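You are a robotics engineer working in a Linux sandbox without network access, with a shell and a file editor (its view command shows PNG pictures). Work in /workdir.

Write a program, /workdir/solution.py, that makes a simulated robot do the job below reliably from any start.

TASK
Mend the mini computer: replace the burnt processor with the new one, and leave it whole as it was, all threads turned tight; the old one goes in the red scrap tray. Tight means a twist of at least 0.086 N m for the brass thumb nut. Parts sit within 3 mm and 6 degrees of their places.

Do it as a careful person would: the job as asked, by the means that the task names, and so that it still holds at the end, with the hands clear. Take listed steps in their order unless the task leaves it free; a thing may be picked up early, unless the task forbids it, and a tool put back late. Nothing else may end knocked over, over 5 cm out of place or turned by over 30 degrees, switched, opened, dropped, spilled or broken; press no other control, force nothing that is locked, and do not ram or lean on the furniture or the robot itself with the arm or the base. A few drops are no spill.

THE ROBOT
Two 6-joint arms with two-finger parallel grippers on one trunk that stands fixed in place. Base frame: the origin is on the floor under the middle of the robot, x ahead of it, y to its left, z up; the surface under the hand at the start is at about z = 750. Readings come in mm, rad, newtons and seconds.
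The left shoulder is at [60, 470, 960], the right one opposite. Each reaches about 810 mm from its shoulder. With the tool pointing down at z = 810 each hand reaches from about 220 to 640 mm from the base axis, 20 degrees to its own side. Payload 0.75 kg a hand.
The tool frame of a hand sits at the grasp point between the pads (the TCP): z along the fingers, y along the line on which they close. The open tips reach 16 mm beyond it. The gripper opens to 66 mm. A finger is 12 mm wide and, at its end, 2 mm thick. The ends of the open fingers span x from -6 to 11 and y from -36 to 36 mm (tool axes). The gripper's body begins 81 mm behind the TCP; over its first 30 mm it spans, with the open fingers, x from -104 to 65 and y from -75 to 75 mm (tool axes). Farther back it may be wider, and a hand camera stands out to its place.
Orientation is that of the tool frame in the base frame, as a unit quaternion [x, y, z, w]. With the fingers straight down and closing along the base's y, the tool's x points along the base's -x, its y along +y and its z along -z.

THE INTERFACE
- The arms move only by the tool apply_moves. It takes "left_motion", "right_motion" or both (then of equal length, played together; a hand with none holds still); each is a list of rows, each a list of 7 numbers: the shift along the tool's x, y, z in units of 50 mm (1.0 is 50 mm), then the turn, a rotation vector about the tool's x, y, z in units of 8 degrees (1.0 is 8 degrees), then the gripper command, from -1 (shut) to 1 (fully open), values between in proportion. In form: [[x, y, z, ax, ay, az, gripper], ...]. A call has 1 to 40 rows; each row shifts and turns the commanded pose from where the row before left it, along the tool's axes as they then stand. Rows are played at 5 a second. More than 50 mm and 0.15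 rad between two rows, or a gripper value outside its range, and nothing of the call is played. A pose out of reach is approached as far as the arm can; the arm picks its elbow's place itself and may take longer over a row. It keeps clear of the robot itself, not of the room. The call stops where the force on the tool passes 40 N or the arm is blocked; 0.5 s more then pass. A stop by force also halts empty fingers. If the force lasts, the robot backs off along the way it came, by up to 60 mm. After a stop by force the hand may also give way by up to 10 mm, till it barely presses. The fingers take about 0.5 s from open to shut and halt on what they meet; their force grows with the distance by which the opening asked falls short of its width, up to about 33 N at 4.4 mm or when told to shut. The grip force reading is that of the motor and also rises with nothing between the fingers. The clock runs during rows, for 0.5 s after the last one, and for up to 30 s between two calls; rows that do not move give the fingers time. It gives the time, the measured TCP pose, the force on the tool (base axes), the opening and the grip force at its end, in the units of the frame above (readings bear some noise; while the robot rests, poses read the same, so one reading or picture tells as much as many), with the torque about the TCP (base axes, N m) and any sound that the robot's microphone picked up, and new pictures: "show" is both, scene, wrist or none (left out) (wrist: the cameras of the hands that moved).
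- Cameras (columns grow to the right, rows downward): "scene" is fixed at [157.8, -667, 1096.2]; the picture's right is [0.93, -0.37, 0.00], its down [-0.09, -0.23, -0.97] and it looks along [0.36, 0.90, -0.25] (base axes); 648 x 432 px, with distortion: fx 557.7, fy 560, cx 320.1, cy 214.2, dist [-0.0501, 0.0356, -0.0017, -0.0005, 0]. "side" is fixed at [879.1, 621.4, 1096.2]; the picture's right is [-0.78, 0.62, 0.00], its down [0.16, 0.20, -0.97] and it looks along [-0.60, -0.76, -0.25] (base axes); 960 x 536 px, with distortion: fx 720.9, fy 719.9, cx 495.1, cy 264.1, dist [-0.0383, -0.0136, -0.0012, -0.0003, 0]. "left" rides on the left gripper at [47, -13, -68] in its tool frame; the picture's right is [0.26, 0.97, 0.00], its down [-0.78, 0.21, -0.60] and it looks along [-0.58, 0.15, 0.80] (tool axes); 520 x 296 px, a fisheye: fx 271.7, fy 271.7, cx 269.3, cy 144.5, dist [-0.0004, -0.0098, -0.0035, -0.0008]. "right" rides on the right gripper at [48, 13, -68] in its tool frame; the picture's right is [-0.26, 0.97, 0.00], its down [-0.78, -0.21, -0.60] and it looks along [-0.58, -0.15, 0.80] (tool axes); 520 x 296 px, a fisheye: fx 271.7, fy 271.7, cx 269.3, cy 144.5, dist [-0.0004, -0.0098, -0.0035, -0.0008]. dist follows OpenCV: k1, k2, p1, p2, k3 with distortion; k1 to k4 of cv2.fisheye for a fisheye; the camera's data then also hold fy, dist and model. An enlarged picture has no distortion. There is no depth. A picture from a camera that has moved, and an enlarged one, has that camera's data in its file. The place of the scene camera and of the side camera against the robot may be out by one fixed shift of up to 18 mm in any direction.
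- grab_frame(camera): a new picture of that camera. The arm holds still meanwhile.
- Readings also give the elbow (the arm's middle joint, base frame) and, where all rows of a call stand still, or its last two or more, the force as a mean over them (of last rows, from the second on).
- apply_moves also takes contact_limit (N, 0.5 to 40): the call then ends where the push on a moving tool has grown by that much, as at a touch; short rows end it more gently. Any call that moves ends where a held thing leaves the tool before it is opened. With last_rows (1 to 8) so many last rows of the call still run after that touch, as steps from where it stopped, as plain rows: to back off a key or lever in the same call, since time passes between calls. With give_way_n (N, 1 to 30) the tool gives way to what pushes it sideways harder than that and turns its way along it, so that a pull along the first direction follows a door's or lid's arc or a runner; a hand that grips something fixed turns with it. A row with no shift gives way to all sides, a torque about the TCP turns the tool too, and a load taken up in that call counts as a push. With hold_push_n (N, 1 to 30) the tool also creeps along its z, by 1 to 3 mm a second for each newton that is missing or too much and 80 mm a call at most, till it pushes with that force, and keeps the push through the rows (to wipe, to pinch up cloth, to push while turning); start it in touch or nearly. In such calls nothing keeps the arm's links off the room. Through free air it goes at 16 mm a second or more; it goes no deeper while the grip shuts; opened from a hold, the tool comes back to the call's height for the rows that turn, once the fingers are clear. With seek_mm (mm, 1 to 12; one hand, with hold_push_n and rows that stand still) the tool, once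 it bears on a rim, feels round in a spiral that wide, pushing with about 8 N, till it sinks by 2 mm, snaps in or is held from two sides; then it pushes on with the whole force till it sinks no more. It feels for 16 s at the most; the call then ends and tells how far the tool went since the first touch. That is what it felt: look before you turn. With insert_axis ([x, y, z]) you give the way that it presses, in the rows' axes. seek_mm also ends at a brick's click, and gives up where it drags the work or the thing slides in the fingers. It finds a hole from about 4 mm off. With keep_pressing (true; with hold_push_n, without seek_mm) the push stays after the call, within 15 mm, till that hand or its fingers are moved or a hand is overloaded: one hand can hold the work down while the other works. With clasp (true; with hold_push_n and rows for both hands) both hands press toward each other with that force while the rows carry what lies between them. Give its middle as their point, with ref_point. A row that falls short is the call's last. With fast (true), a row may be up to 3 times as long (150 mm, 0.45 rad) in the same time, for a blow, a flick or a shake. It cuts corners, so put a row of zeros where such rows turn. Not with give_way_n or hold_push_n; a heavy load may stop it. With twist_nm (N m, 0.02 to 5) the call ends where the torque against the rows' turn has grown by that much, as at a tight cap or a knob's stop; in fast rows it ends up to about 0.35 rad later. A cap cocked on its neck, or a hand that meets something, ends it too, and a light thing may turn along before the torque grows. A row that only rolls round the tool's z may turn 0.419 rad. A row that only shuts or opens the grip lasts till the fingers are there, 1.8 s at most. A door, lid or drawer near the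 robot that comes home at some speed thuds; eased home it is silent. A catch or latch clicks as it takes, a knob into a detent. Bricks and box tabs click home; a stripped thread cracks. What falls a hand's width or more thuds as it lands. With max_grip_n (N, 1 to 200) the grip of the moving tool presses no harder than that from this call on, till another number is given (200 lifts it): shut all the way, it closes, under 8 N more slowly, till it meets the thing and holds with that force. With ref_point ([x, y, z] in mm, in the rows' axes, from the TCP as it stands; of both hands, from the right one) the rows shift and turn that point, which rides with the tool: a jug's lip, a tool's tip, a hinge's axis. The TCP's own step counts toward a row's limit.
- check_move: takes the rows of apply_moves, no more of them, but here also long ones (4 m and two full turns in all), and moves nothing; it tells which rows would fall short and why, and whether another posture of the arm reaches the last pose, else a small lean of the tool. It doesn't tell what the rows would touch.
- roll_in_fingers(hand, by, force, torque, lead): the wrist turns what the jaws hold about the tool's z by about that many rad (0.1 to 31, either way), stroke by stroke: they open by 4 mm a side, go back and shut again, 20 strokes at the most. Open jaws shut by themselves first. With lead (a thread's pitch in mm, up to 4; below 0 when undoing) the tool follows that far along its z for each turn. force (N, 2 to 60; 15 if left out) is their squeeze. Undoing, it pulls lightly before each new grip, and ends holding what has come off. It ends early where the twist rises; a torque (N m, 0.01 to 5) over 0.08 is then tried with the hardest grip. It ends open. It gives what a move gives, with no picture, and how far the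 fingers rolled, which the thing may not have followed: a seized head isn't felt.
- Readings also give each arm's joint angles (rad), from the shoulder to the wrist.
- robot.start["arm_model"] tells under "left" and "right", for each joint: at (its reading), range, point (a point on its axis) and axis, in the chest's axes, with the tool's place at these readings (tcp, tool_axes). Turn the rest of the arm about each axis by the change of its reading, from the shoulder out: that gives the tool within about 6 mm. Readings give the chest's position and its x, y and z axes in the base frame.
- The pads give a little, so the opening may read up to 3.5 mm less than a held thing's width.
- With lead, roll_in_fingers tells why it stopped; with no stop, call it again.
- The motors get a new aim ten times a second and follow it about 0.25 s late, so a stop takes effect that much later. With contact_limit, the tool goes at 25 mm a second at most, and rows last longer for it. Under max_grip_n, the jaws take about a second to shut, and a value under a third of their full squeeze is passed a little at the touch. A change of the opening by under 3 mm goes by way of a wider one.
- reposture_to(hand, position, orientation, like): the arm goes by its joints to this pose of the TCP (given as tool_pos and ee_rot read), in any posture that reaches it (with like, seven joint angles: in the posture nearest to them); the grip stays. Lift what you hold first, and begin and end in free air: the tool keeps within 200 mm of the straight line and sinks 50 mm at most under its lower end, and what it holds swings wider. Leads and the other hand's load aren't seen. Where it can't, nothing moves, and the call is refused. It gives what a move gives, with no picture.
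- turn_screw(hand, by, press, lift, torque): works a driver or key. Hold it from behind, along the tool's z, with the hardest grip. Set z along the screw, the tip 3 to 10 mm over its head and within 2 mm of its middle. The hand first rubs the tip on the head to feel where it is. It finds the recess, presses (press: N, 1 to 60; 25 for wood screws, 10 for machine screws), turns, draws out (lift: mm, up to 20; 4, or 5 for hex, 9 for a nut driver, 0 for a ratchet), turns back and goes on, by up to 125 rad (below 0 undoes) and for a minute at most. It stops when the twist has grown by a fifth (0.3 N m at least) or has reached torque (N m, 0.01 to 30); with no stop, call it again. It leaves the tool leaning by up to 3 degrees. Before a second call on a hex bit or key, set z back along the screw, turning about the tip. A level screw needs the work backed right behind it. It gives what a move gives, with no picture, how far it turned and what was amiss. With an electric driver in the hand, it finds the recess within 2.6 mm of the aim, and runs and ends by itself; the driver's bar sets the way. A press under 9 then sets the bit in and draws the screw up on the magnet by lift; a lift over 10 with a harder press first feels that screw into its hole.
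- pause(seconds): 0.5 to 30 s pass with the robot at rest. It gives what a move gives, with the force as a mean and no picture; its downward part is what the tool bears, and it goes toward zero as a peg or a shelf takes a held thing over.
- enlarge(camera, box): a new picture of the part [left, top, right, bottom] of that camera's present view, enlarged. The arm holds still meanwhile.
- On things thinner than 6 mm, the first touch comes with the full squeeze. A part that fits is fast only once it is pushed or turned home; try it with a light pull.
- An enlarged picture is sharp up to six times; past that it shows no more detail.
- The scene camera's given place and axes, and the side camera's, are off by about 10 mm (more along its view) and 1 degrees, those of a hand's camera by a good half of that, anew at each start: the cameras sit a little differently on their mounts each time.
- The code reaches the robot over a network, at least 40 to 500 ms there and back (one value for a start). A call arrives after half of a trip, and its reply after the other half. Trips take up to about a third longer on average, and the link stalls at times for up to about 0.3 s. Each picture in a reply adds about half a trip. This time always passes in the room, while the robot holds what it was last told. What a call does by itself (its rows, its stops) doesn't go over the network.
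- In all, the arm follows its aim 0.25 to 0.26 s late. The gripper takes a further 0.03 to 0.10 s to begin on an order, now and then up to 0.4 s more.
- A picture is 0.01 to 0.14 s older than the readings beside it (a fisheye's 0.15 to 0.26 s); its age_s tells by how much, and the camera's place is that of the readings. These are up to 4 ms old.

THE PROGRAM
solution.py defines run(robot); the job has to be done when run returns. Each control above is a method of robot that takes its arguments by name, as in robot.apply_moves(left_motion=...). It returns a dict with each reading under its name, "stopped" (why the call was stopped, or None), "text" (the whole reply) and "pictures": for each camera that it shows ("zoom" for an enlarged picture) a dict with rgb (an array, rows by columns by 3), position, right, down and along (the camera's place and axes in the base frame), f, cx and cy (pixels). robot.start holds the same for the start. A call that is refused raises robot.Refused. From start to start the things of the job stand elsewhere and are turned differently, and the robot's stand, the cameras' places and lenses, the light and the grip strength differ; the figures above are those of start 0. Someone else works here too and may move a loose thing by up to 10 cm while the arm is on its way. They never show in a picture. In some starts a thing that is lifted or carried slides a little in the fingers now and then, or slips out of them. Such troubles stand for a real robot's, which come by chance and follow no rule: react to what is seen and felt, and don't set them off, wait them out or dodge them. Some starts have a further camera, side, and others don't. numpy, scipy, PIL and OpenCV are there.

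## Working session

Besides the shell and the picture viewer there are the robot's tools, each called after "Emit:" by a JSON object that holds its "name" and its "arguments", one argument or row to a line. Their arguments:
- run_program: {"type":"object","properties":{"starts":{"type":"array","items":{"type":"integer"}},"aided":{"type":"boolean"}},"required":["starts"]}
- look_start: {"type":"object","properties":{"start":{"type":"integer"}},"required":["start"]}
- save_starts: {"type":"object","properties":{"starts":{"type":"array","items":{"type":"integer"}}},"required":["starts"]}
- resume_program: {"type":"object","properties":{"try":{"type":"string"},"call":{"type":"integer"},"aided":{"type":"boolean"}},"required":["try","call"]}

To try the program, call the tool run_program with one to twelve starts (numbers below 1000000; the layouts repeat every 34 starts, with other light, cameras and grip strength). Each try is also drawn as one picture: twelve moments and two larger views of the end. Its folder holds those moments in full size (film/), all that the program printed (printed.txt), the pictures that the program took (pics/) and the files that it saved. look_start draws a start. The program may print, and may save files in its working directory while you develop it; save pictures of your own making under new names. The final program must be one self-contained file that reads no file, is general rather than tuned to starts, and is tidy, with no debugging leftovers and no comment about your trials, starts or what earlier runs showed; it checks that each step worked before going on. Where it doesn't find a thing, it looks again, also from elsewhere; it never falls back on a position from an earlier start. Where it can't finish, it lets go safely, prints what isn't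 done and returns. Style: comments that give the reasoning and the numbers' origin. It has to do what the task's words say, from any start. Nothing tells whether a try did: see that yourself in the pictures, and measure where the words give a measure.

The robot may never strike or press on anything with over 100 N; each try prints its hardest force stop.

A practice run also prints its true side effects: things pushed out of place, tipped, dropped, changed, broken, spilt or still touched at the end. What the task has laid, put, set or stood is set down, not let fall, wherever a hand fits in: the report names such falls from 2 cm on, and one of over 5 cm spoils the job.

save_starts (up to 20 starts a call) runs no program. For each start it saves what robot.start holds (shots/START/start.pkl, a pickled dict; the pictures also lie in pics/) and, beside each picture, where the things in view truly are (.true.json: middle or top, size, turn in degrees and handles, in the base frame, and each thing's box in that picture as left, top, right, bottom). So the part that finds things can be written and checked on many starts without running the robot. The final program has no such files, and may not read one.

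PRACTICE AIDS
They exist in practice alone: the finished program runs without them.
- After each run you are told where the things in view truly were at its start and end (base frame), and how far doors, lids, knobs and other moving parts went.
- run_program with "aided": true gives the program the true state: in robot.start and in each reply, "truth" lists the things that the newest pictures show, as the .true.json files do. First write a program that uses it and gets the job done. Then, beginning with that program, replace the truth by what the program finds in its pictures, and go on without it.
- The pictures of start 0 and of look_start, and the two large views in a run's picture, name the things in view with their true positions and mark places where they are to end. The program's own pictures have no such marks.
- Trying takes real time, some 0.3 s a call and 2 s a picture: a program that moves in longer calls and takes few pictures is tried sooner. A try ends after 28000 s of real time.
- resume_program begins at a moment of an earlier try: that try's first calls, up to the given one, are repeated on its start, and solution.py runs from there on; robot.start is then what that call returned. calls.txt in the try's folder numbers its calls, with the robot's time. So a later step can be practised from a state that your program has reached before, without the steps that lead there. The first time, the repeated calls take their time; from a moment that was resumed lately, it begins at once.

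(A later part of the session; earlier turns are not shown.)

```bash
cd /workdir; cat src/c_models.py src/d_arm.py
```

```text
# ----------------------------------------------------------------------------
# The shapes of the fingers and of the parts, measured in enlarged pictures (mm)
# ----------------------------------------------------------------------------

TIP = 16.0              # the fingers' ends lie this far beyond the TCP
TIP_X = 2.8             # and their middle this far off the wrist's axis


def fingers(opening):
    """The two fingers, in the tool frame. Each is a hollow wedge that grows wider and thicker toward the hand."""
    shape = Shape(1.0)
    for side in (-1, 1):
        def corner(back, near, outer):
            x = 5 + 0.195 * back if near else -5 - 0.364 * back
            y = 1.8 + 0.444 * back if outer else -0.07 + 0.103 * back
            return np.array([TIP_X + x, side * (opening / 2 + y), TIP - back])

        shape.solid([corner(back, near, outer) for back in (0, 70) for near in (0, 1) for outer in (0, 1)])
        shape.solid([corner(back, 1, outer) + (x, 0, 0) for back, x in ((40, 0), (50, 9), (75, 12), (75, -9))
                     for outer in (0, 1)])
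        shape.line(corner(0, 0, 0), corner(0, 1, 0), "finger")
        shape.line(corner(0, 0, 0), corner(45, 0, 0), "finger")
        shape.line(corner(0, 1, 1), corner(36, 1, 1), "finger")
        apex = np.array([TIP_X - 1.27, corner(17.7, 0, 0)[1] - 0.01 * side, TIP - 17.7])
        for near in (0, 1):
            shape.line(apex, apex + corner(25, near, 0) - corner(0, near, 0), "hollow")
    return shape


# The computer's frame lies on the bench under its middle: x along the case, the blue memory strip toward -y.
CASE = np.array([170.0, 136.0])
RIM, BOARD = 24.0, 16.2
STUD_X, STUD_TOP = 46.0, 65.5
POST, PIN_TOP = (75.0, 22.0), 75.0


def computer():
    """The case and all that is fixed in it."""
    shape = Shape(2.0)
    shape.outline(rectangle(0, 0, *CASE), RIM, "case", 1)
    shape.outline(rectangle(0, 0, *CASE - 6.5), RIM, "case", -1)
    shape.outline(rectangle(0, 0, *CASE), 2.3, "case")
    shape.prism(rectangle(0, 0, *CASE - 1), 3, BOARD - 0.2)
    shape.prism(rectangle(0, -57.9, 68, 1.8), BOARD, 23, top="fittings", sense=1)
    for side in (-1, 1):
        shape.prism(rectangle(side * 83.45, 0, 3.1, CASE[1]), 3, RIM - 0.05)
        shape.prism(rectangle(0, side * 66.45, CASE[0], 3.1), 3, RIM - 0.05)
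        shape.prism(rectangle(side * 30, 55, 40.25, 14.25), BOARD, 22, top="fittings", sense=1)
        for x, y in ((69, 38), (72, -36), (71, -44)):
            shape.rod(side * x, y, 2.92, BOARD, 21.6, top="fittings", sense=1)
        shape.rod(side * STUD_X, 0, 3.4, BOARD, 46)
        shape.rod(side * STUD_X, 0, 1.95, 46, STUD_TOP - 0.7, sides="stud")
    for a, b in CORNERS:
        shape.rod(a * POST[0], b * POST[1], 3.6, BOARD + 2, 68.5, sides="post")
        shape.rod(a * POST[0], b * POST[1], 1.77, 68.5, PIN_TOP - 2)
    shape.paint([patch(0, side * 42, 120, 10, 10) for side in (-1, 1)], BOARD, "green")
    shape.paint(border(*CASE - 3, 12), RIM, "grey")
    shape.spacing = 1.2
    shape.prism(rectangle(0, 0, 43, 43), BOARD, 20.95, foot="socket")
    for quarter in range(4):
        R = turn((0, 0, quarter * np.pi / 2))
        shape.line(R @ (-10, 21.5, 20.95), R @ (10, 21.5, 20.95), "socket")
        for side in (-1, 1):
            shape.line(R @ (side * 11.3, 21.5, 23.2), R @ (side * 18.7, 21.5, 23.2), "socket")
            shape.solid([R @ (side * x, y, z) for x in (11.1, 19) for y, z in ((19.1, 21), (21.5, 21), (19.1, 22), (21.5, 23.2))])
            shape.solid([R @ (side * x, y, z) for x in (22.5, 28) for y, z in ((28.4, 16), (31.4, 16), (28.4, 28), (31.4, 29.7))])
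    return shape


# Each loose part has its frame under its middle, with the axes of the computer when it is in its seat.

def bracket():
    shape = Shape(2.0)
    shape.outline(rectangle(0, 0, 161.8, 56.95), 14, "plate")
    shape.circle(0, 0, 14.3, 26.25, "fan", -1)
    shape.circle(0, 0, 11.6, 8.5, "fan", 1)
    shape.prism(rectangle(0, 0, 54, 54), 0, 10.5)
    for side in (-1, 1):
        shape.prism(rectangle(side * 53.95, 0, 53.9, 56.9), 12, 13.95)
        shape.prism(rectangle(0, side * 27.5, 54, 1.9), 12, 13.95)
    shape.paint([patch(side * 53, 0, 42, 46, 9) for side in (-1, 1)], 14, "grey")
    shape.paint(polygon(0, 0, 18, 12), 12, "dark")
    shape.paint(patch(0, 0, 6, 6, 3), 11.6, "pale")
    shape.spacing = 0.8
    for a, b in CORNERS:
        shape.circle(a * POST[0], b * POST[1], 14, 2.45, "hole")
    return shape


def nut():
    shape = Shape(0.8)
    shape.rod(0, 0, 8.75, 2.8, 11.6, top="top", foot="knurl", sides="knurl")
    shape.circle(0, 0, 11.6, 2.1, "hole")
    shape.rod(0, 0, 4.5, 0, 2.8)
    shape.paint(polygon(0, 0, 6, 12), 11.6, "yellow")
    return shape


def bar():
    shape = Shape(1.5)
    shape.prism(rectangle(0, 0, 107.9, 12), 0.3, 5.5, top="bar", foot="bar")
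    shape.paint(patch(0, 0, 100, 5, 5), 5.6, "blue")
    shape.spacing = 0.8
    for side in (-1, 1):
        shape.circle(side * STUD_X, 0, 6, 3.0, "hole")
    return shape


def sink():
    shape = Shape(2.5)
    shape.prism(rectangle(0, 0, 56.1, 56.1), 0, 21.8, foot="block")
    for fin in np.arange(-7, 8) * 3.91:
        for side in (-1, 1):
            shape.line((fin - 0.5, side * 28.05, 21.85), (fin + 0.5, side * 28.05, 21.85), "block")
            for sense in (-1, 1):
                face = fin + 0.73 * sense
                tag, sense = ("block", 0) if abs(face) > 28 else ("fins", sense * side)
                shape.line((face, side * 8, 21.85), (face, side * 27, 21.85), tag, sense)
    for side in (-1, 1):
        shape.line((-27, side * 7, 21.85), (27, side * 7, 21.85), "block")
    shape.paint(patch(0, 0, 50, 8, 4), 21.9, "grey")
    return shape


MARK = patch(-15.2, -15.2, 2.4, 2.4, 1.2)       # points of a processor's yellow triangle, were it in its first corner


def chip():
    shape = Shape(1.0)
    shape.prism(rectangle(0, 0, 37.25, 37.25), 0, 1.2, top="substrate")
    shape.prism(rectangle(0, 0, 29.6, 29.6), 1, 3.95)
    for quarter in range(4):
        R = turn((0, 0, quarter * np.pi / 2))
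        shape.line(R @ (-12.5, 15.05, 4), R @ (12.5, 15.05, 4), "lid")
    shape.paint(border(34, 34, 4), 1.3, "green")
    shape.paint(patch(0, 0, 12, 12, 4), 4, "grey")
    return shape


def rounded(shape, length, width, z, radius, tag, sense=0):
    """The straight parts of a rectangle with round corners."""
    corners = rectangle(0, 0, length, width)
    for a, b in zip(corners, np.roll(corners, -1, 0)):
        inset = radius * unit(b - a)
        shape.line((*(a + inset), z), (*(b - inset), z), tag, sense)


REST_HEIGHT = 12.0


def rest():
    """The plate that the new processor waits on, raised on a block that it hides."""
    shape = Shape(1.5)
    shape.prism(rectangle(0, 0, 58, 58), 0, 3.4)
    rounded(shape, 59.5, 59.5, 3.5, 7, "rest", 1)
    shape.paint(np.r_[border(51, 51, 6), patch(0, 0, 16, 16, 4)], 3.5, "pale")
    return shape


TRAY, TRAY_FLOOR = np.array([100.0, 85.0, 22.0]), 4.0


def tray():
    shape = Shape(2.0)
    rounded(shape, *TRAY - (0.6, 0.6, 1), 10, "rim")
    rounded(shape, *TRAY - (5.6, 5.6, 0.6), 8, "rim", -1)
    rounded(shape, *TRAY[:2], 1.5, 10, "foot")
    shape.prism(rectangle(0, 0, *TRAY[:2] - 5), 0, TRAY_FLOOR)
    for side in (-1, 1):
        shape.prism(rectangle(side * (TRAY[0] / 2 - 1.5), 0, 2, TRAY[1] - 10), 0, TRAY[2] - 1)
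        shape.prism(rectangle(0, side * (TRAY[1] / 2 - 1.5), TRAY[0] - 10, 2), 0, TRAY[2] - 1)
    shape.paint(patch(0, 0, *TRAY[:2] - 10, 8), TRAY[2], "red")
    return shape


# ----------------------------------------------------------------------------
# The arms
# ----------------------------------------------------------------------------

FULL_OPENING = 66.0
MOVING_JOINTS = [0, 1, 3, 4, 5, 6]      # the third of the seven readings belongs to no joint
STRAIGHT_ELBOW = 0.2                    # the elbow's reading with the arm stretched out


class Trouble(Exception):
    """A step didn't work out."""


def pointing_down(position, yaw=0.0, pitch=0.0):
    """A tool pose with the fingers down. The camera looks toward the bearing yaw, with pitch more steeply."""
    return pose(position, turn((0, 0, yaw)) @ np.diag([-1.0, 1.0, -1.0]) @ turn((0, pitch, 0)))


def heading(T):
    """The bearing that the camera of a tool at T looks toward."""
    return float(np.arctan2(-T[0, 1], T[1, 1]))


def between(A, B, share):
    """The pose on the straight way from A to B."""
    return pose(A[:3, 3] + share * (B[:3, 3] - A[:3, 3]), A[:3, :3] @ turn(share * turn_of(inv(A) @ B)))


def raised(T, height):
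    return pose((0, 0, height)) @ T


class Chain:
    """The joints of one arm, from robot.start["arm_model"]."""

    def __init__(self, model, chest):
        self.zero = np.array(model["at"])[MOVING_JOINTS]
        self.limits = np.array(model["range"])[MOVING_JOINTS]
        self.points = np.array(model["point"])[MOVING_JOINTS] + chest
        self.axes = unit(np.array(model["axis"])[MOVING_JOINTS])
        self.tool = pose(np.array(model["tcp"]) + chest, turn(turn_of(np.array(model["tool_axes"]).T)))
        self.shoulder = self.points[1]
        self.waist_sense = np.sign(self.axes[0, 2])
        self.roll_sense = np.sign(self.axes[5] @ self.tool[:3, 2])      # 1 if the last joint turns as a screw goes in

    def forward(self, q):
        """The tool's pose, and its rates (shift, turn; base axes) with each joint."""
        M, axes, points = np.eye(4), [], []
        for axis, point, R in zip(self.axes, self.points, turn(self.axes * (q - self.zero)[:, None])):
            axes.append(M[:3, :3] @ axis)
            points.append(apply(M, point))
            M = M @ pose(point - R @ point, R)
        T = M @ self.tool
        return T, np.vstack([np.cross(axes, T[:3, 3] - np.array(points)).T, np.transpose(axes)])

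    def solve(self, T, q):
        """The joint angles near q that give the tool pose T, or None."""
        weight = np.array([1, 1, 1, 200, 200, 200.0])
        q = np.array(q, float)
        for _ in range(60):
            now, J = self.forward(q)
            error = np.r_[T[:3, 3] - now[:3, 3], turn_of(T[:3, :3] @ now[:3, :3].T)] * weight
            if np.linalg.norm(error) < 0.01:
                return q
            J = J * weight[:, None]
            step = np.linalg.solve(J.T @ J + 4 * np.eye(6), J.T @ error)
            q += step * min(1, 0.3 / np.abs(step).max())
            q[2] = max(q[2], STRAIGHT_ELBOW + 0.02)
        return None


class Arm:
    """One arm, moved in true poses: the joints' zero errors and their friction are allowed for here.

    A joint comes to rest short of its aim by sag + band when it went up, by sag - band when it went down.
    Both are learnt from the readings as the arm moves, and added to the rows.
    """

    def __init__(self, robot, side):
        self.robot, self.side = robot, side
        start = robot.start
        self.chain = Chain(start["arm_model"][side], np.array(start["chest position"]))
        self.offsets = np.zeros(6)
        self.opening = FULL_OPENING
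        self.clicks = 0         # how often a catch has been heard to take
        self.take(start)
        self.aim, self.heading = self.q.copy(), np.zeros(6)
        self.lag = np.c_[np.zeros(6), np.array([3, 12, 4, 4, 4, 3]) * 1e-3]
        self.lag_covariance = np.array([np.diag([s, b]) ** 2 for s, b in zip((2, 8, 5, 4, 4, 4), (1, 5, 2, 1, 1, 1))]) * 1e-6
        self.lens = Picture(start["pictures"][side])
        self.eye = inv(self.read_pose) @ self.lens.told_pose        # the camera in the tool frame
        self.cast = np.zeros(2)

    def take(self, reply):
        """Keeps the readings of a reply."""
        side = self.side
        self.reply = reply
        self.read_pose = pose(reply[side + "_tool_pos"], Rotation.from_quat(reply[side + "_ee_rot"]).as_matrix())
        self.q = np.array(reply[side + "_joint angles"])[MOVING_JOINTS]
        self.gap = reply[side + "_finger_gap"]
        return reply

    @property
    def T(self):
        return self.chain.forward(self.q + self.offsets)[0]

    @property
    def camera(self):
        return self.T @ self.eye

    def bearing(self, point):
        return float(np.arctan2(*(point[:2] - self.chain.shoulder[:2])[::-1]))

    def distance(self, points):
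        return np.linalg.norm(np.asarray(points)[..., :2] - self.chain.shoulder[:2], axis=-1)

    def twist(self, T):
        """How far the wrist is rolled from its middle with the tool at T."""
        return wrap(heading(T) - self.bearing(T[:3, 3]))

    def joints_for(self, T, near=None):
        """The readings at which the tool is truly at T, or None where the arm can't get there with room to spare."""
        if near is None:
            waist, roll = self.chain.waist_sense * self.bearing(T[:3, 3]), -self.chain.roll_sense * self.twist(T)
            near = np.array([waist, 0.3, 1.3, 0, 1.3, roll])        # elbow up, hand down
        q = self.chain.solve(T, near + self.offsets)
        if q is None:
            return None
        q = q - self.offsets
        inside = np.all((q > self.chain.limits[:, 0] + 0.04) & (q < self.chain.limits[:, 1] - 0.04))
        return q if inside and q[2] > STRAIGHT_ELBOW + 0.12 else None

    def line(self, goals, speed):
        """Joint readings, one set a row, along straight lines through the goals; speed in mm a second."""
        poses = [self.T, *goals]
        steps = np.array([gap_between(A, B) for A, B in zip(poses, poses[1:])])
        rows = np.maximum(np.linalg.norm(steps[:, :3], axis=1) / (speed / 5), np.linalg.norm(steps[:, 3:], axis=1) / 0.12)
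        ends = np.r_[0, np.cumsum(rows + 1e-6)]
        path = [self.q]
        for place in np.interp(np.linspace(0, ends[-1], int(ends[-1]) + 2)[1:], ends, np.arange(len(poses))):
            k = min(int(place), len(goals) - 1)
            T = between(poses[k], poses[k + 1], place - k)
            path.append(self.joints_for(T, path[-1]))
            if path[-1] is None:
                raise Trouble(f"the {self.side} arm can't reach {T[:3, 3].round()}")
        return path[1:]

    def follow(self, path, rest=1, touching=False, **options):
        """Plays a path of joint readings. Returns why the arm was stopped, or None."""
        aims, place, heading = [self.aim], self.q.copy(), self.heading.copy()
        moved = np.zeros(6, bool)
        for q in path:
            going = np.abs(q - place) > 0.0007          # half a step of the joints' encoders
            fresh = np.where(going, np.sign(q - place), heading)
            lag = self.lag[:, 0] + self.lag[:, 1] * fresh
            if np.any((fresh != heading)[:3]) and len(path) > 1 and len(aims) == 1:
                aims.append(np.where(fresh != heading, place + lag, aims[-1]))      # take up the slack first
            heading, moved, place = fresh, moved | going, np.where(going, q, place)
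            aims.append(np.where(going, q + lag, aims[-1]))
        before, self.aim, self.heading = self.q, aims[-1], heading
        stopped = self.play([self.chain.forward(aim)[0] for aim in aims], rest, **options)
        if not stopped and not touching:
            self.learn(moved, np.abs(self.q - before))
        return stopped

    def play(self, poses, rest, **options):
        rows = []
        for A, B in zip(poses, poses[1:]):
            step = gap_between(A, B)
            count = int(np.ceil(max(np.linalg.norm(step[:3]) / 48, np.linalg.norm(step[3:]) / 0.145, 1e-6)))
            for k in range(count):
                rows.append(self.row(gap_between(between(A, B, k / count), between(A, B, (k + 1) / count))))
        rows += [self.row()] * rest
        for first in range(0, len(rows), 40):
            stopped = self.run(rows[first:first + 40], **options)
            if stopped:
                return stopped
        return None

    def row(self, step=np.zeros(6)):
        return [float(x) for x in (*step[:3] / 50, *step[3:] / (8 * DEG), 2 * self.opening / FULL_OPENING - 1)]

    def learn(self, moved, travel):
        """A Kalman step for the sag and the band of each joint that moved."""
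        for j in range(6):
            P = self.lag_covariance[j]
            P += np.diag([0.0007 ** 2 + (0.02 * travel[1:3].sum() * (j in (1, 2))) ** 2, (0.003 * travel[j]) ** 2])
            if moved[j]:
                h = np.array([1, self.heading[j]])
                gain = P @ h / (h @ P @ h + 0.002 ** 2)
                self.lag[j] += gain * (self.aim[j] - self.q[j] - h @ self.lag[j])
                P -= np.outer(gain, h @ P)
        self.lag[:, 1] = np.clip(self.lag[:, 1], 0.001, 0.03)

    def lose_aim(self):
        """A stop sets the aim to about where the arm stands; what is left over shows as a new sag."""
        self.aim, self.heading = self.q.copy(), np.zeros(6)
        self.lag_covariance[:, 0, 0] += 0.006 ** 2

    def move(self, *goals, speed=150, **options):
        self.insist(self.follow(self.line(goals, speed), **options))

    def settle(self, goal, beside, above, tries=7, touching=False):
        """Friction leaves the tool a millimetre or two off, differently each time: moves until the readings are near."""
        more = np.zeros(3)
        for _ in range(tries):
            self.move(pose(more) @ goal, speed=50, touching=touching)
            off = self.T[:3, 3] - goal[:3, 3]
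            if np.hypot(*off[:2]) < beside and abs(off[2]) < above:
                return True
            if touching:        # the lags aren't learnt then, so a lasting error is made up for here
                more = np.clip(more - 0.3 * off, -3, 3)
        return False

    def bear_down(self, goal):
        """Lowers the tool past the goal until something holds it up. Returns how far above the goal that is."""
        for depth in (2.5, 5, 8, 11):       # the arm gives 1 to 3 N for each millimetre
            self.move(raised(goal, -depth), speed=25, touching=True)
            height = self.T[2, 3] - goal[2, 3]
            if height > 1.5 - depth and (height < 0.8 or depth > 3):
                break
        return height

    def insist(self, stopped):
        if stopped:
            raise Trouble(f"the {self.side} arm was stopped: {stopped}")

    def run(self, rows, **options):
        reply = self.take(self.robot.apply_moves(**{self.side + "_motion": rows}, **options))
        self.clicks += any("heard" in line and ("snap" in line or "click" in line) for line in reply["text"].splitlines())
        stopped = reply["stopped"] or ("out of reach" if "out of reach" in reply["text"] else None)
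        if stopped:
            self.lose_aim()
        return stopped

    def grip(self, opening):
        self.opening = float(np.clip(opening, 0, FULL_OPENING))
        self.run([self.row()])

    def roll(self, angle, rate=0.41, **options):
        """Turns the last joint alone to this angle (growing as a screw goes in), at most by rate a row."""
        angle -= self.chain.roll_sense * self.aim[5]
        count = int(np.ceil(abs(angle) / rate))
        self.aim[5] += self.chain.roll_sense * angle
        return self.run([self.row(np.r_[0, 0, 0, 0, 0, angle / count]) for _ in range(count)] + [self.row()], **options)

    @property
    def rolled(self):
        return self.chain.roll_sense * self.q[5]

    @property
    def resistance(self):
        """The torque (N m) that acts against the wrist as it turns a screw in."""
        return -float(self.read_pose[:3, 2] @ self.reply[self.side + "_torque"])
```

```bash
cd /workdir; cat src/e_things.py src/f_looking.py
```

```text
# ----------------------------------------------------------------------------
# The things of the job, and where they are believed to be
# ----------------------------------------------------------------------------

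class Thing:
    """A thing lies on its own, or rides on a carrier: the computer or a hand."""

    def __init__(self, name, shape, size, period, alike=None):
        self.name, self.shape, self.size = name, shape, np.array(size, float)
        self.period = period            # its outline is the same when turned by this
        self.alike = alike              # a turn that only a close look tells apart
        self.carrier = self.local = None
        self.doubt = 0.0                # how far from there it may have been moved

    @property
    def known(self):
        return self.local is not None and (not isinstance(self.carrier, Thing) or self.carrier.known)

    @property
    def T(self):
        return self.local if self.carrier is None else self.carrier.T @ self.local

    @property
    def middle(self):
        return apply(self.T, (0, 0, self.size[2] / 2))

    def put(self, T, carrier=None):
        self.carrier, self.local = carrier, T if carrier is None else inv(carrier.T) @ T
        self.doubt = 0.0

    def underside(self):
        points = patch(0, 0, *self.size[:2], 15)
        return np.c_[points, np.zeros(len(points))]


class Part(Thing):
    """A part of the computer. It is gripped across its y.

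    seat: its place in the computer.        grip: where the middle of the fingertips goes (x, z).
    catch: the height over the seat at which it first meets its pins or guides.
    play: how far to the side it may then be.       stops: the height down to which it slides.
    """

    def __init__(self, name, shape, size, period, seat, grip, opening, catch, play, stops=0.0):
        super().__init__(name, shape, size, period)
        self.seat, self.grip, self.opening = flat(*seat), grip, opening
        self.catch, self.play, self.stops = catch, play, stops
        self.fast = False       # whether it has been put in and pressed or turned home

    @property
    def round(self):
        return self.period < 0.5

    def fits(self, gap):
        """Whether the fingers' opening tells that they hold it; their pads give by up to 3.5 mm."""
        return self.size[1] - 3.6 < gap < self.size[1] + 1.2


class Bench:
    """A map of where the bare wood of the bench has been seen."""

    PITCH = 4.0

    def __init__(self):
        self.height = 750.0
        self.x, self.y = np.meshgrid(np.arange(160, 720, self.PITCH), np.arange(-400, 800, self.PITCH), indexing="ij")
        self.wood = np.zeros(self.x.shape, np.float32)
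        self.beyond = np.zeros(self.x.shape, bool)

    def note(self, view, anew=False):
        """One view of bare wood is proof, unless things may have been moved since (anew)."""
        seen = view.plan(view.picture.tint("wood"), self.x, self.y, self.height)
        seen[np.hypot(self.x - view.camera[0, 3], self.y - view.camera[1, 3]) > 400] = np.nan
        self.wood = np.where(np.isnan(seen), self.wood, seen) if anew else np.fmax(self.wood, seen)

    def under(self, thing, margin):
        local = apply(inv(level(thing.T)), np.stack([self.x, self.y, 0 * self.x], -1))
        return np.all(np.abs(local[..., :2]) < thing.size[:2] / 2 + margin, -1)

    def find_edge(self):
        """A wooden stool may stand before the bench: all that is nearer than its straight edge is ruled out."""
        wood = ndimage.uniform_filter(self.wood, 5) > 0.5
        columns = wood.any(0)
        x, y = self.x[wood.argmax(0), 0][columns], self.y[0, columns]
        slopes = np.linspace(-0.3, 0.3, 61)
        offsets = x - slopes[:, None] * y
        votes = (np.abs(offsets[:, :, None] - offsets[:, None]) < 5).sum(2)
        slope, column = np.unravel_index(votes.argmax(), votes.shape)
        self.beyond = self.x < offsets[slope, column] + slopes[slope] * self.y

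    def room(self, obstacles):
        """A function that tells how far points are inside the bare bench (below 0: outside). Obstacles: (thing, margin)."""
        free = (ndimage.uniform_filter(self.wood, 3) > 0.5) & ~self.beyond
        for thing, margin in obstacles:
            free &= ~self.under(thing, margin)
        free = np.pad(free, 1)
        room = (ndimage.distance_transform_edt(free) - ndimage.distance_transform_edt(~free)) * self.PITCH

        def room_at(points):
            cells = np.round((points[..., :2] - (self.x[0, 0], self.y[0, 0])) / self.PITCH).astype(int) + 1
            return room[tuple(np.moveaxis(np.clip(cells, 0, np.array(room.shape) - 1), -1, 0))]

        return room_at


def hand_points(opening):
    """Points on the outside of the hand, in the tool frame: the camera, the body and the fingers."""
    layers = [(patch(50, 0, 40, 70, 18), -55), (patch(-20, 0, 170, 150, 22), -81)]
    for back in (0, 12, 25, 50, 75):
        layers.append((patch(TIP_X - 0.085 * back, 0, 10 + 0.56 * back, opening + 4 + 0.9 * back, 25), TIP - back))
    return np.vstack([np.c_[points, np.full(len(points), z)] for points, z in layers])


class Scene:
    """The arms and the things, and the ways that lead over them."""

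    def __init__(self, robot):
        self.robot, self.bench = robot, Bench()
        self.left, self.right = Arm(robot, "left"), Arm(robot, "right")
        self.computer = Thing("the computer", computer(), (*CASE, PIN_TOP), np.pi, np.pi)
        self.rest = Thing("the chip rest", rest(), (60, 60, REST_HEIGHT), np.pi / 2)
        self.tray = Thing("the scrap tray", tray(), TRAY, np.pi, np.pi / 2)
        self.bracket = Part("the fan bracket", bracket(), (162, 57, 14), np.pi, (0, 0, 57), (5, 6), 66, 6, 1.3)
        # A nut is gripped on the wrist's axis, and it rests on its thread until it is turned.
        self.nuts = [Part("a thumb nut", nut(), (17.5, 17.5, 11.6), 10 * DEG, (x, 0, 53), (-TIP_X + 0.5, 4.5), 28, 12.5, 1.0, 4.2)
                     for x in (-STUD_X, STUD_X)]
        # The bar is gripped off its middle, so that the camera sees both of its holes.
        self.bar = Part("the clamp bar", bar(), (108, 11.9, 6), np.pi, (0, 0, 47), (-10, 2), 26, 18.5, 1.1)
        self.sink = Part("the heat sink", sink(), (56, 56.1, 22), np.pi, (0, 0, 25), (0, 9), 66, 7, 1.8)
        self.old, self.new = (Part(f"the {which} processor", chip(), (37.4, 37.4, 4.4), np.pi / 2, (0, 0, 21), (0, 0), 48, 2.5, 1.0)
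                              for which in ("burnt", "new"))
        for part in (self.bracket, *self.nuts, self.bar, self.sink, self.old):
            part.carrier, part.local = self.computer, part.seat
        self.things = [self.computer, self.bracket, *self.nuts, self.bar, self.sink, self.old, self.new, self.rest, self.tray]

    def load(self, arm):
        return next((thing for thing in self.things if thing.carrier is arm), None)

    def standing(self, *but):
        return [thing for thing in self.things if thing.known and thing.carrier is None and thing not in but]

    def headroom(self, arm, T, floor, margin=15, gap=12, but=()):
        """How far the tool must rise from T for the hand and its load to pass gap above all within margin of them."""
        load = self.load(arm)
        points = hand_points(load.opening if load else arm.opening)
        if load:
            points = np.vstack([points, apply(load.local, load.underside())])
        points = apply(T, points)
        rise = self.bench.height + floor - points[:, 2].min()
        for thing in self.standing(*but):
            local = apply(inv(level(thing.T)), points)
            # The computer is high only along its middle.
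            for size in ((*CASE, 32), (162, 57, PIN_TOP)) if thing is self.computer else (thing.size,):
                over = np.all(np.abs(local[:, :2]) < np.array(size[:2]) / 2 + margin + thing.doubt, 1)
                if over.any():
                    rise = max(rise, size[2] + gap - local[over, 2].min())
        return rise

    def travel(self, arm, goal, speed=190):
        """Up, over and down to the goal, swinging round the shoulder. A load is carried low, so that it can't fall far."""
        end = arm.joints_for(goal)
        if end is None:
            raise Trouble(f"the {arm.side} arm can't reach {goal[:3, 3].round()}")
        start, distance = arm.T, np.linalg.norm(goal[:2, 3] - arm.T[:2, 3])
        count = int(max(distance / 15, np.abs(end - arm.q).max() / 0.1)) + 2
        poses = [arm.chain.forward(q + arm.offsets)[0] for q in np.linspace(arm.q, end, count)]
        for T, share in zip(poses, np.linspace(0, 1, count)):
            T[2, 3] = min(start[2, 3] + share * (goal[2, 3] - start[2, 3]), T[2, 3])
            floor = 22 if self.load(arm) else min(40 + 0.7 * distance * min(share, 1 - share), PIN_TOP + 15)
            T[2, 3] += max(0, self.headroom(arm, T, floor))
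        heights = np.array([T[2, 3] for T in poses])
        apart = np.abs(np.arange(count) - np.arange(count)[:, None]) * max(distance / count, 5)
        for T, height in zip(poses, (heights - 0.7 * apart).max(1)):
            T[2, 3] = height
            inward = 8 * unit(arm.chain.shoulder[:2] - T[:2, 3])
            while arm.distance(T[:3, 3]) > 450 and arm.joints_for(raised(T, 3)) is None:
                T[:2, 3] += inward      # higher up the arm doesn't reach as far
        arm.move(*poses, goal, speed=speed)

    def withdraw(self, arm):
        """Up and to its own side, out of the other arm's way."""
        arm.opening = FULL_OPENING if self.load(arm) is None else arm.opening
        self.travel(arm, pointing_down((340, 0.9 * arm.chain.shoulder[1], self.bench.height + 270)), 260)


# ----------------------------------------------------------------------------
# Looking with a hand's camera
# ----------------------------------------------------------------------------

SURE = 0.56     # share of a shape's edges found: a right fit finds 0.7 or more, a wrong one under 0.45


class Looking(Scene):
    def view(self, arm, point=None, half=148):
        """An enlarged picture round a point, or of all that shows between the fingers."""
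        middle = np.array([arm.lens.width, arm.lens.height]) / 2
        pixel = middle if point is None else arm.lens.project(apply(inv(arm.camera), point))
        pixel = np.clip(pixel, half, 2 * middle - half)
        box = [int(x) for x in (*(pixel - half), *(pixel + half))]
        picture = Picture(self.robot.enlarge(camera=arm.side, box=box)["pictures"]["zoom"], arm.cast)
        return View(picture, arm.camera, [(fingers(arm.gap), arm.T, 1.0)])

    def overview(self, arm):
        picture = Picture(self.robot.grab_frame(camera=arm.side)["pictures"][arm.side], arm.cast)
        return View(picture, arm.camera, [(fingers(arm.gap), arm.T, 1.0)])

    def behind(self, view, *but):
        """The view, with all known things but these as hiding what lies behind them."""
        others = [thing for thing in self.things if thing.known and thing not in but and thing.carrier not in but]
        return View(view.picture, view.camera, view.hiders + [(thing.shape, thing.T, 0.5) for thing in others])

    def whole(self, thing, but=()):
        """A thing's shape together with what rides on it."""
        shape = copy.deepcopy(thing.shape)
        for part in self.things:
            if part.carrier is thing:
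                shape.add(part.shape, part.local, () if part in but else ("plate", "fan", "block", "substrate", "lid"))
        return shape

    def fit(self, view, thing, T, shift, angle, but=()):
        """Fits a thing to a view near T; shift (mm) and angle (degrees) tell how near."""
        fit = locate([self.behind(view, thing)], self.whole(thing, but), T, spread(shift, angle))
        fit.good = fit.score > SURE and fit.count >= 40
        return fit

    def spot(self, view, thing, but=()):
        """Fits a thing near its last pose, and keeps the result if it is good. What it rests on tells how it can lie."""
        if thing.carrier is None:
            guesses = [(level(thing.T), (3, 3, 1.5), (0.6, 0.6, 2)), (thing.T, (7, 7, 4), (3, 3, 6))]
        elif thing.carrier is self.computer:
            guesses = [(self.computer.T @ level(thing.local), (1, 1, 1.2), (1, 1, 1.5)), (thing.T, 3.5, 6)]
        else:
            # Flat pads leave a thing free only to slide and to turn between them.
            up = unit(thing.local[:3, 2] * (1, 0, 1))
            across = np.array([0, np.copysign(1, thing.local[1, 1]), 0])
            T = thing.carrier.T @ pose(thing.local[:3, 3] * (1, 0, 1), np.c_[np.cross(across, up), across, up])
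            guesses = [(T, (2.5, 0.4, 2.5), (0.7, 5, 0.5)), (T, (6, 1, 6), (3, 14, 2))]
        for guess in guesses:
            fit = self.fit(view, thing, *guess, but)
            if fit.good:
                thing.put(fit.T, thing.carrier)
                return True
        return False

    def see(self, arm, *things):
        """Looks at things close to the hand, and tells whether all of them were where they were expected."""
        view = self.view(arm)
        return all([self.spot(view, thing, things) for thing in things])

    def marked_corner(self, view, part):
        """Which corner of a processor (0 to 3) bears the yellow triangle, or None if that doesn't show clearly."""
        yellow = []
        for quarter in range(4):
            points = apply(part.T @ flat(0, 0, 4.4, quarter * np.pi / 2), np.c_[MARK, np.zeros(len(MARK))])
            pixels = view.picture.project(apply(inv(view.camera), points))
            yellow.append(-np.median(view.picture.sample(pixels[None], view.picture.shades()[1] - view.picture.shades()[2] / 2)))
        second, first = np.sort(yellow)[-2:]
        return int(np.argmax(yellow)) if first - second > 0.15 else None

    def viewpoint(self, arm, point, distance, swing=0.0, pitch=0.0):
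        """A tool pose whose camera has the point that far away, just above the fingertips in its picture."""
        way = distance * unit(np.array([10, 0, TIP]) - arm.eye[:3, 3])
        for lean in pitch - np.arange(0, 70, 5) * DEG:      # the farther the point, the more the hand leans out
            T = pointing_down(point, arm.bearing(point) + swing, lean) @ pose(-arm.eye[:3, 3] - way)
            T = raised(T, max(0, self.headroom(arm, T, 45, gap=20)))
            if arm.distance(T[:3, 3]) > 240 and arm.joints_for(raised(T, 15)) is not None:
                return T
        raise Trouble(f"the {arm.side} hand can't get a view of {np.round(point)}")

    def gaze(self, arm, *aim):
        self.travel(arm, self.viewpoint(arm, *aim), 260)

    def learn_eye(self, arm):
        """The camera sits differently on its mount each time: the fingers, whose shape is known, tell how."""
        for opening in (50, 40, 58):
            arm.grip(opening)
            x = int(arm.lens.project(apply(inv(arm.eye), (TIP_X, 0, TIP)))[0])
            zoom = self.robot.enlarge(camera=arm.side, box=[x - 150, 10, x + 150, arm.lens.height])
            view = View(Picture(zoom["pictures"]["zoom"]), arm.eye)
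            fit = locate([view], fingers(opening), np.eye(4), spread((6, 6, 11), 0.6, arm.eye))
            if fit.score > SURE:
                arm.eye = inv(fit.T) @ arm.eye
                break
            arm.move(pose((0, 0.1 * arm.chain.shoulder[1], 0)) @ arm.T)     # against another background
        else:
            raise Trouble(f"the {arm.side} camera doesn't show the fingers")
        # The fingers are a colourless grey, so their shade in the first picture is the camera's colour cast.
        pixels = patch(arm.lens.width / 2, arm.lens.height / 2, arm.lens.width - 9, arm.lens.height - 9, 6)
        grey = fingers(FULL_OPENING).hides(arm.eye[:3, 3], apply(arm.eye, 200 * arm.lens.rays(pixels)), -2)
        arm.cast = np.array([np.median(arm.lens.sample(pixels[None, grey], shade)) for shade in arm.lens.shades()[:2]])
        arm.opening = FULL_OPENING

    def calibrate(self, arm, doubt, anchored=False):
        """Finds the joints' zero errors (doubt: their size in degrees) from five views of the level computer.

        With anchored, the computer keeps the place that the other arm has found, so both arms agree on it.
        """
        start, first, sights = arm.offsets, level(self.computer.T), []
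        hold = np.array([3, 3, 1, DEG] if anchored else [100, 100, 2, 1])

        def errors(x):
            misses = [gap_between(arm.chain.forward(q + x[:6])[0], nudge(first, np.r_[x[6:9], 0, 0, x[9]]) @ inv(seen))
                      / np.repeat([1, 0.25 * DEG], 3) for q, seen in sights]       # what one view is good for
            return np.concatenate([(x[:6] - start) / (doubt * DEG), x[6:] / hold, *misses])

        for distance, swing, pitch in ((290, 0, 0), (230, 50, 10), (230, -55, -12), (180, 0, -15), (170, -10, 12), (210, 25, 0), (210, -25, 0)):
            self.gaze(arm, self.computer.middle, distance, swing * DEG, pitch * DEG)
            off = doubt / 1.3 if not sights else 1 if len(sights) == 1 else 0.6
            fit = self.fit(self.view(arm, self.computer.middle), self.computer, self.computer.T, off * np.array([7, 7, 4]), off * np.array([1.3, 1.3, 2]))
            if not fit.good:
                self.find(arm, self.computer)
                first, sights = level(self.computer.T), []
                continue
            sights.append((arm.q, inv(arm.T) @ fit.T))
            x = least_squares(errors, np.r_[arm.offsets, np.zeros(4)], x_scale="jac").x
            arm.offsets = x[:6]
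            self.computer.put(nudge(first, np.r_[x[6:9], 0, 0, x[9]]))
            if len(sights) == 5:
                break
        if len(sights) < 4 or errors(x)[10:].std() > 1.2:
            raise Trouble(f"the {arm.side} hand's views of the computer don't agree")
        self.bench.height = self.computer.T[2, 3]

    def hunt(self, arm, view, thing, centre, reach, doubt=1.0, least=0.45):
        """Seeks a thing in a view by its colours, and makes sure of it by its edges."""
        base = self.bench.height + (REST_HEIGHT / 2 if thing is self.new else 0)
        spots = self.whole(thing).top_spots()
        if thing is not self.new:
            around = border(*thing.size[:2] + 22, 10)
            spots.append(("wood", np.c_[around, np.zeros(len(around))]))
        for T, _ in search(self.behind(view, thing), spots, base, centre, reach, thing.size[0], thing.period, least):
            if thing.known:
                T = T @ flat(0, 0, 0, thing.period * round(wrap(yaw_of(thing.T) - yaw_of(T)) / thing.period))
            middle = apply(T, (0, 0, thing.size[2] / 2))
            half = np.clip(0.9 * arm.lens.f[0] * thing.size[0] / np.linalg.norm(middle - view.camera[:3, 3]), 40, 148)
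            close = self.view(arm, middle, half)
            turns = (0, thing.alike) if thing.alike else (0,)
            fits = [self.fit(close, thing, T @ flat(0, 0, 0, yaw), doubt * np.array([4, 4, 5]), (doubt, doubt, 5)) for yaw in turns]
            fit = max(fits, key=lambda fit: fit.score)
            if fit.good and fit.score > 0.65:
                thing.put(fit.T)
                return True
        return False

    def find(self, arm, thing, doubt=1.0):
        """Looks for a thing on the bench: round its last place, then all over the arm's side."""
        small = thing.size[1] < 58
        places = [(x, np.sign(arm.chain.shoulder[1]) * y) for y in (70, 250, -60, 430) for x in (420, 330, 510)]
        if thing.known:
            places = [thing.T[:2, 3] + step for step in [(0, 0), *polygon(0, 0, 95, 6)]] + places
        for place in places:
            try:
                self.gaze(arm, np.r_[place, self.bench.height], 260 if small else 370, 0, 10 * DEG)
            except Trouble:
                continue
            if self.hunt(arm, self.view(arm) if small else self.overview(arm), thing, place, 170 if small else 280, doubt):
                return
        raise Trouble(f"{thing.name} is nowhere to be seen")

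    def survey(self, arm):
        """Finds the chip rest and the tray, and maps the bare bench."""
        x, y = self.computer.T[:2, 3]
        views = []
        for place in ((x - 90, y - 90), (x - 90, y + 170), (x + 40, y + 120), (460, 450), (330, 480)):
            self.gaze(arm, np.r_[place, self.bench.height], 380, 0, 20 * DEG)
            views.append(self.overview(arm))
            for thing in (self.rest, self.tray):
                if not thing.known:
                    self.hunt(arm, views[-1], thing, place, 260, least=0.78)
        if not self.rest.known:
            self.find(arm, self.rest)
        self.new.put(raised(level(self.rest.T), REST_HEIGHT))
        for view in views:
            self.bench.note(view)
        for thing in self.standing():
            self.bench.wood[self.bench.under(thing, 14)] = 1        # with the strip that it hides or shades
        self.bench.find_edge()
```

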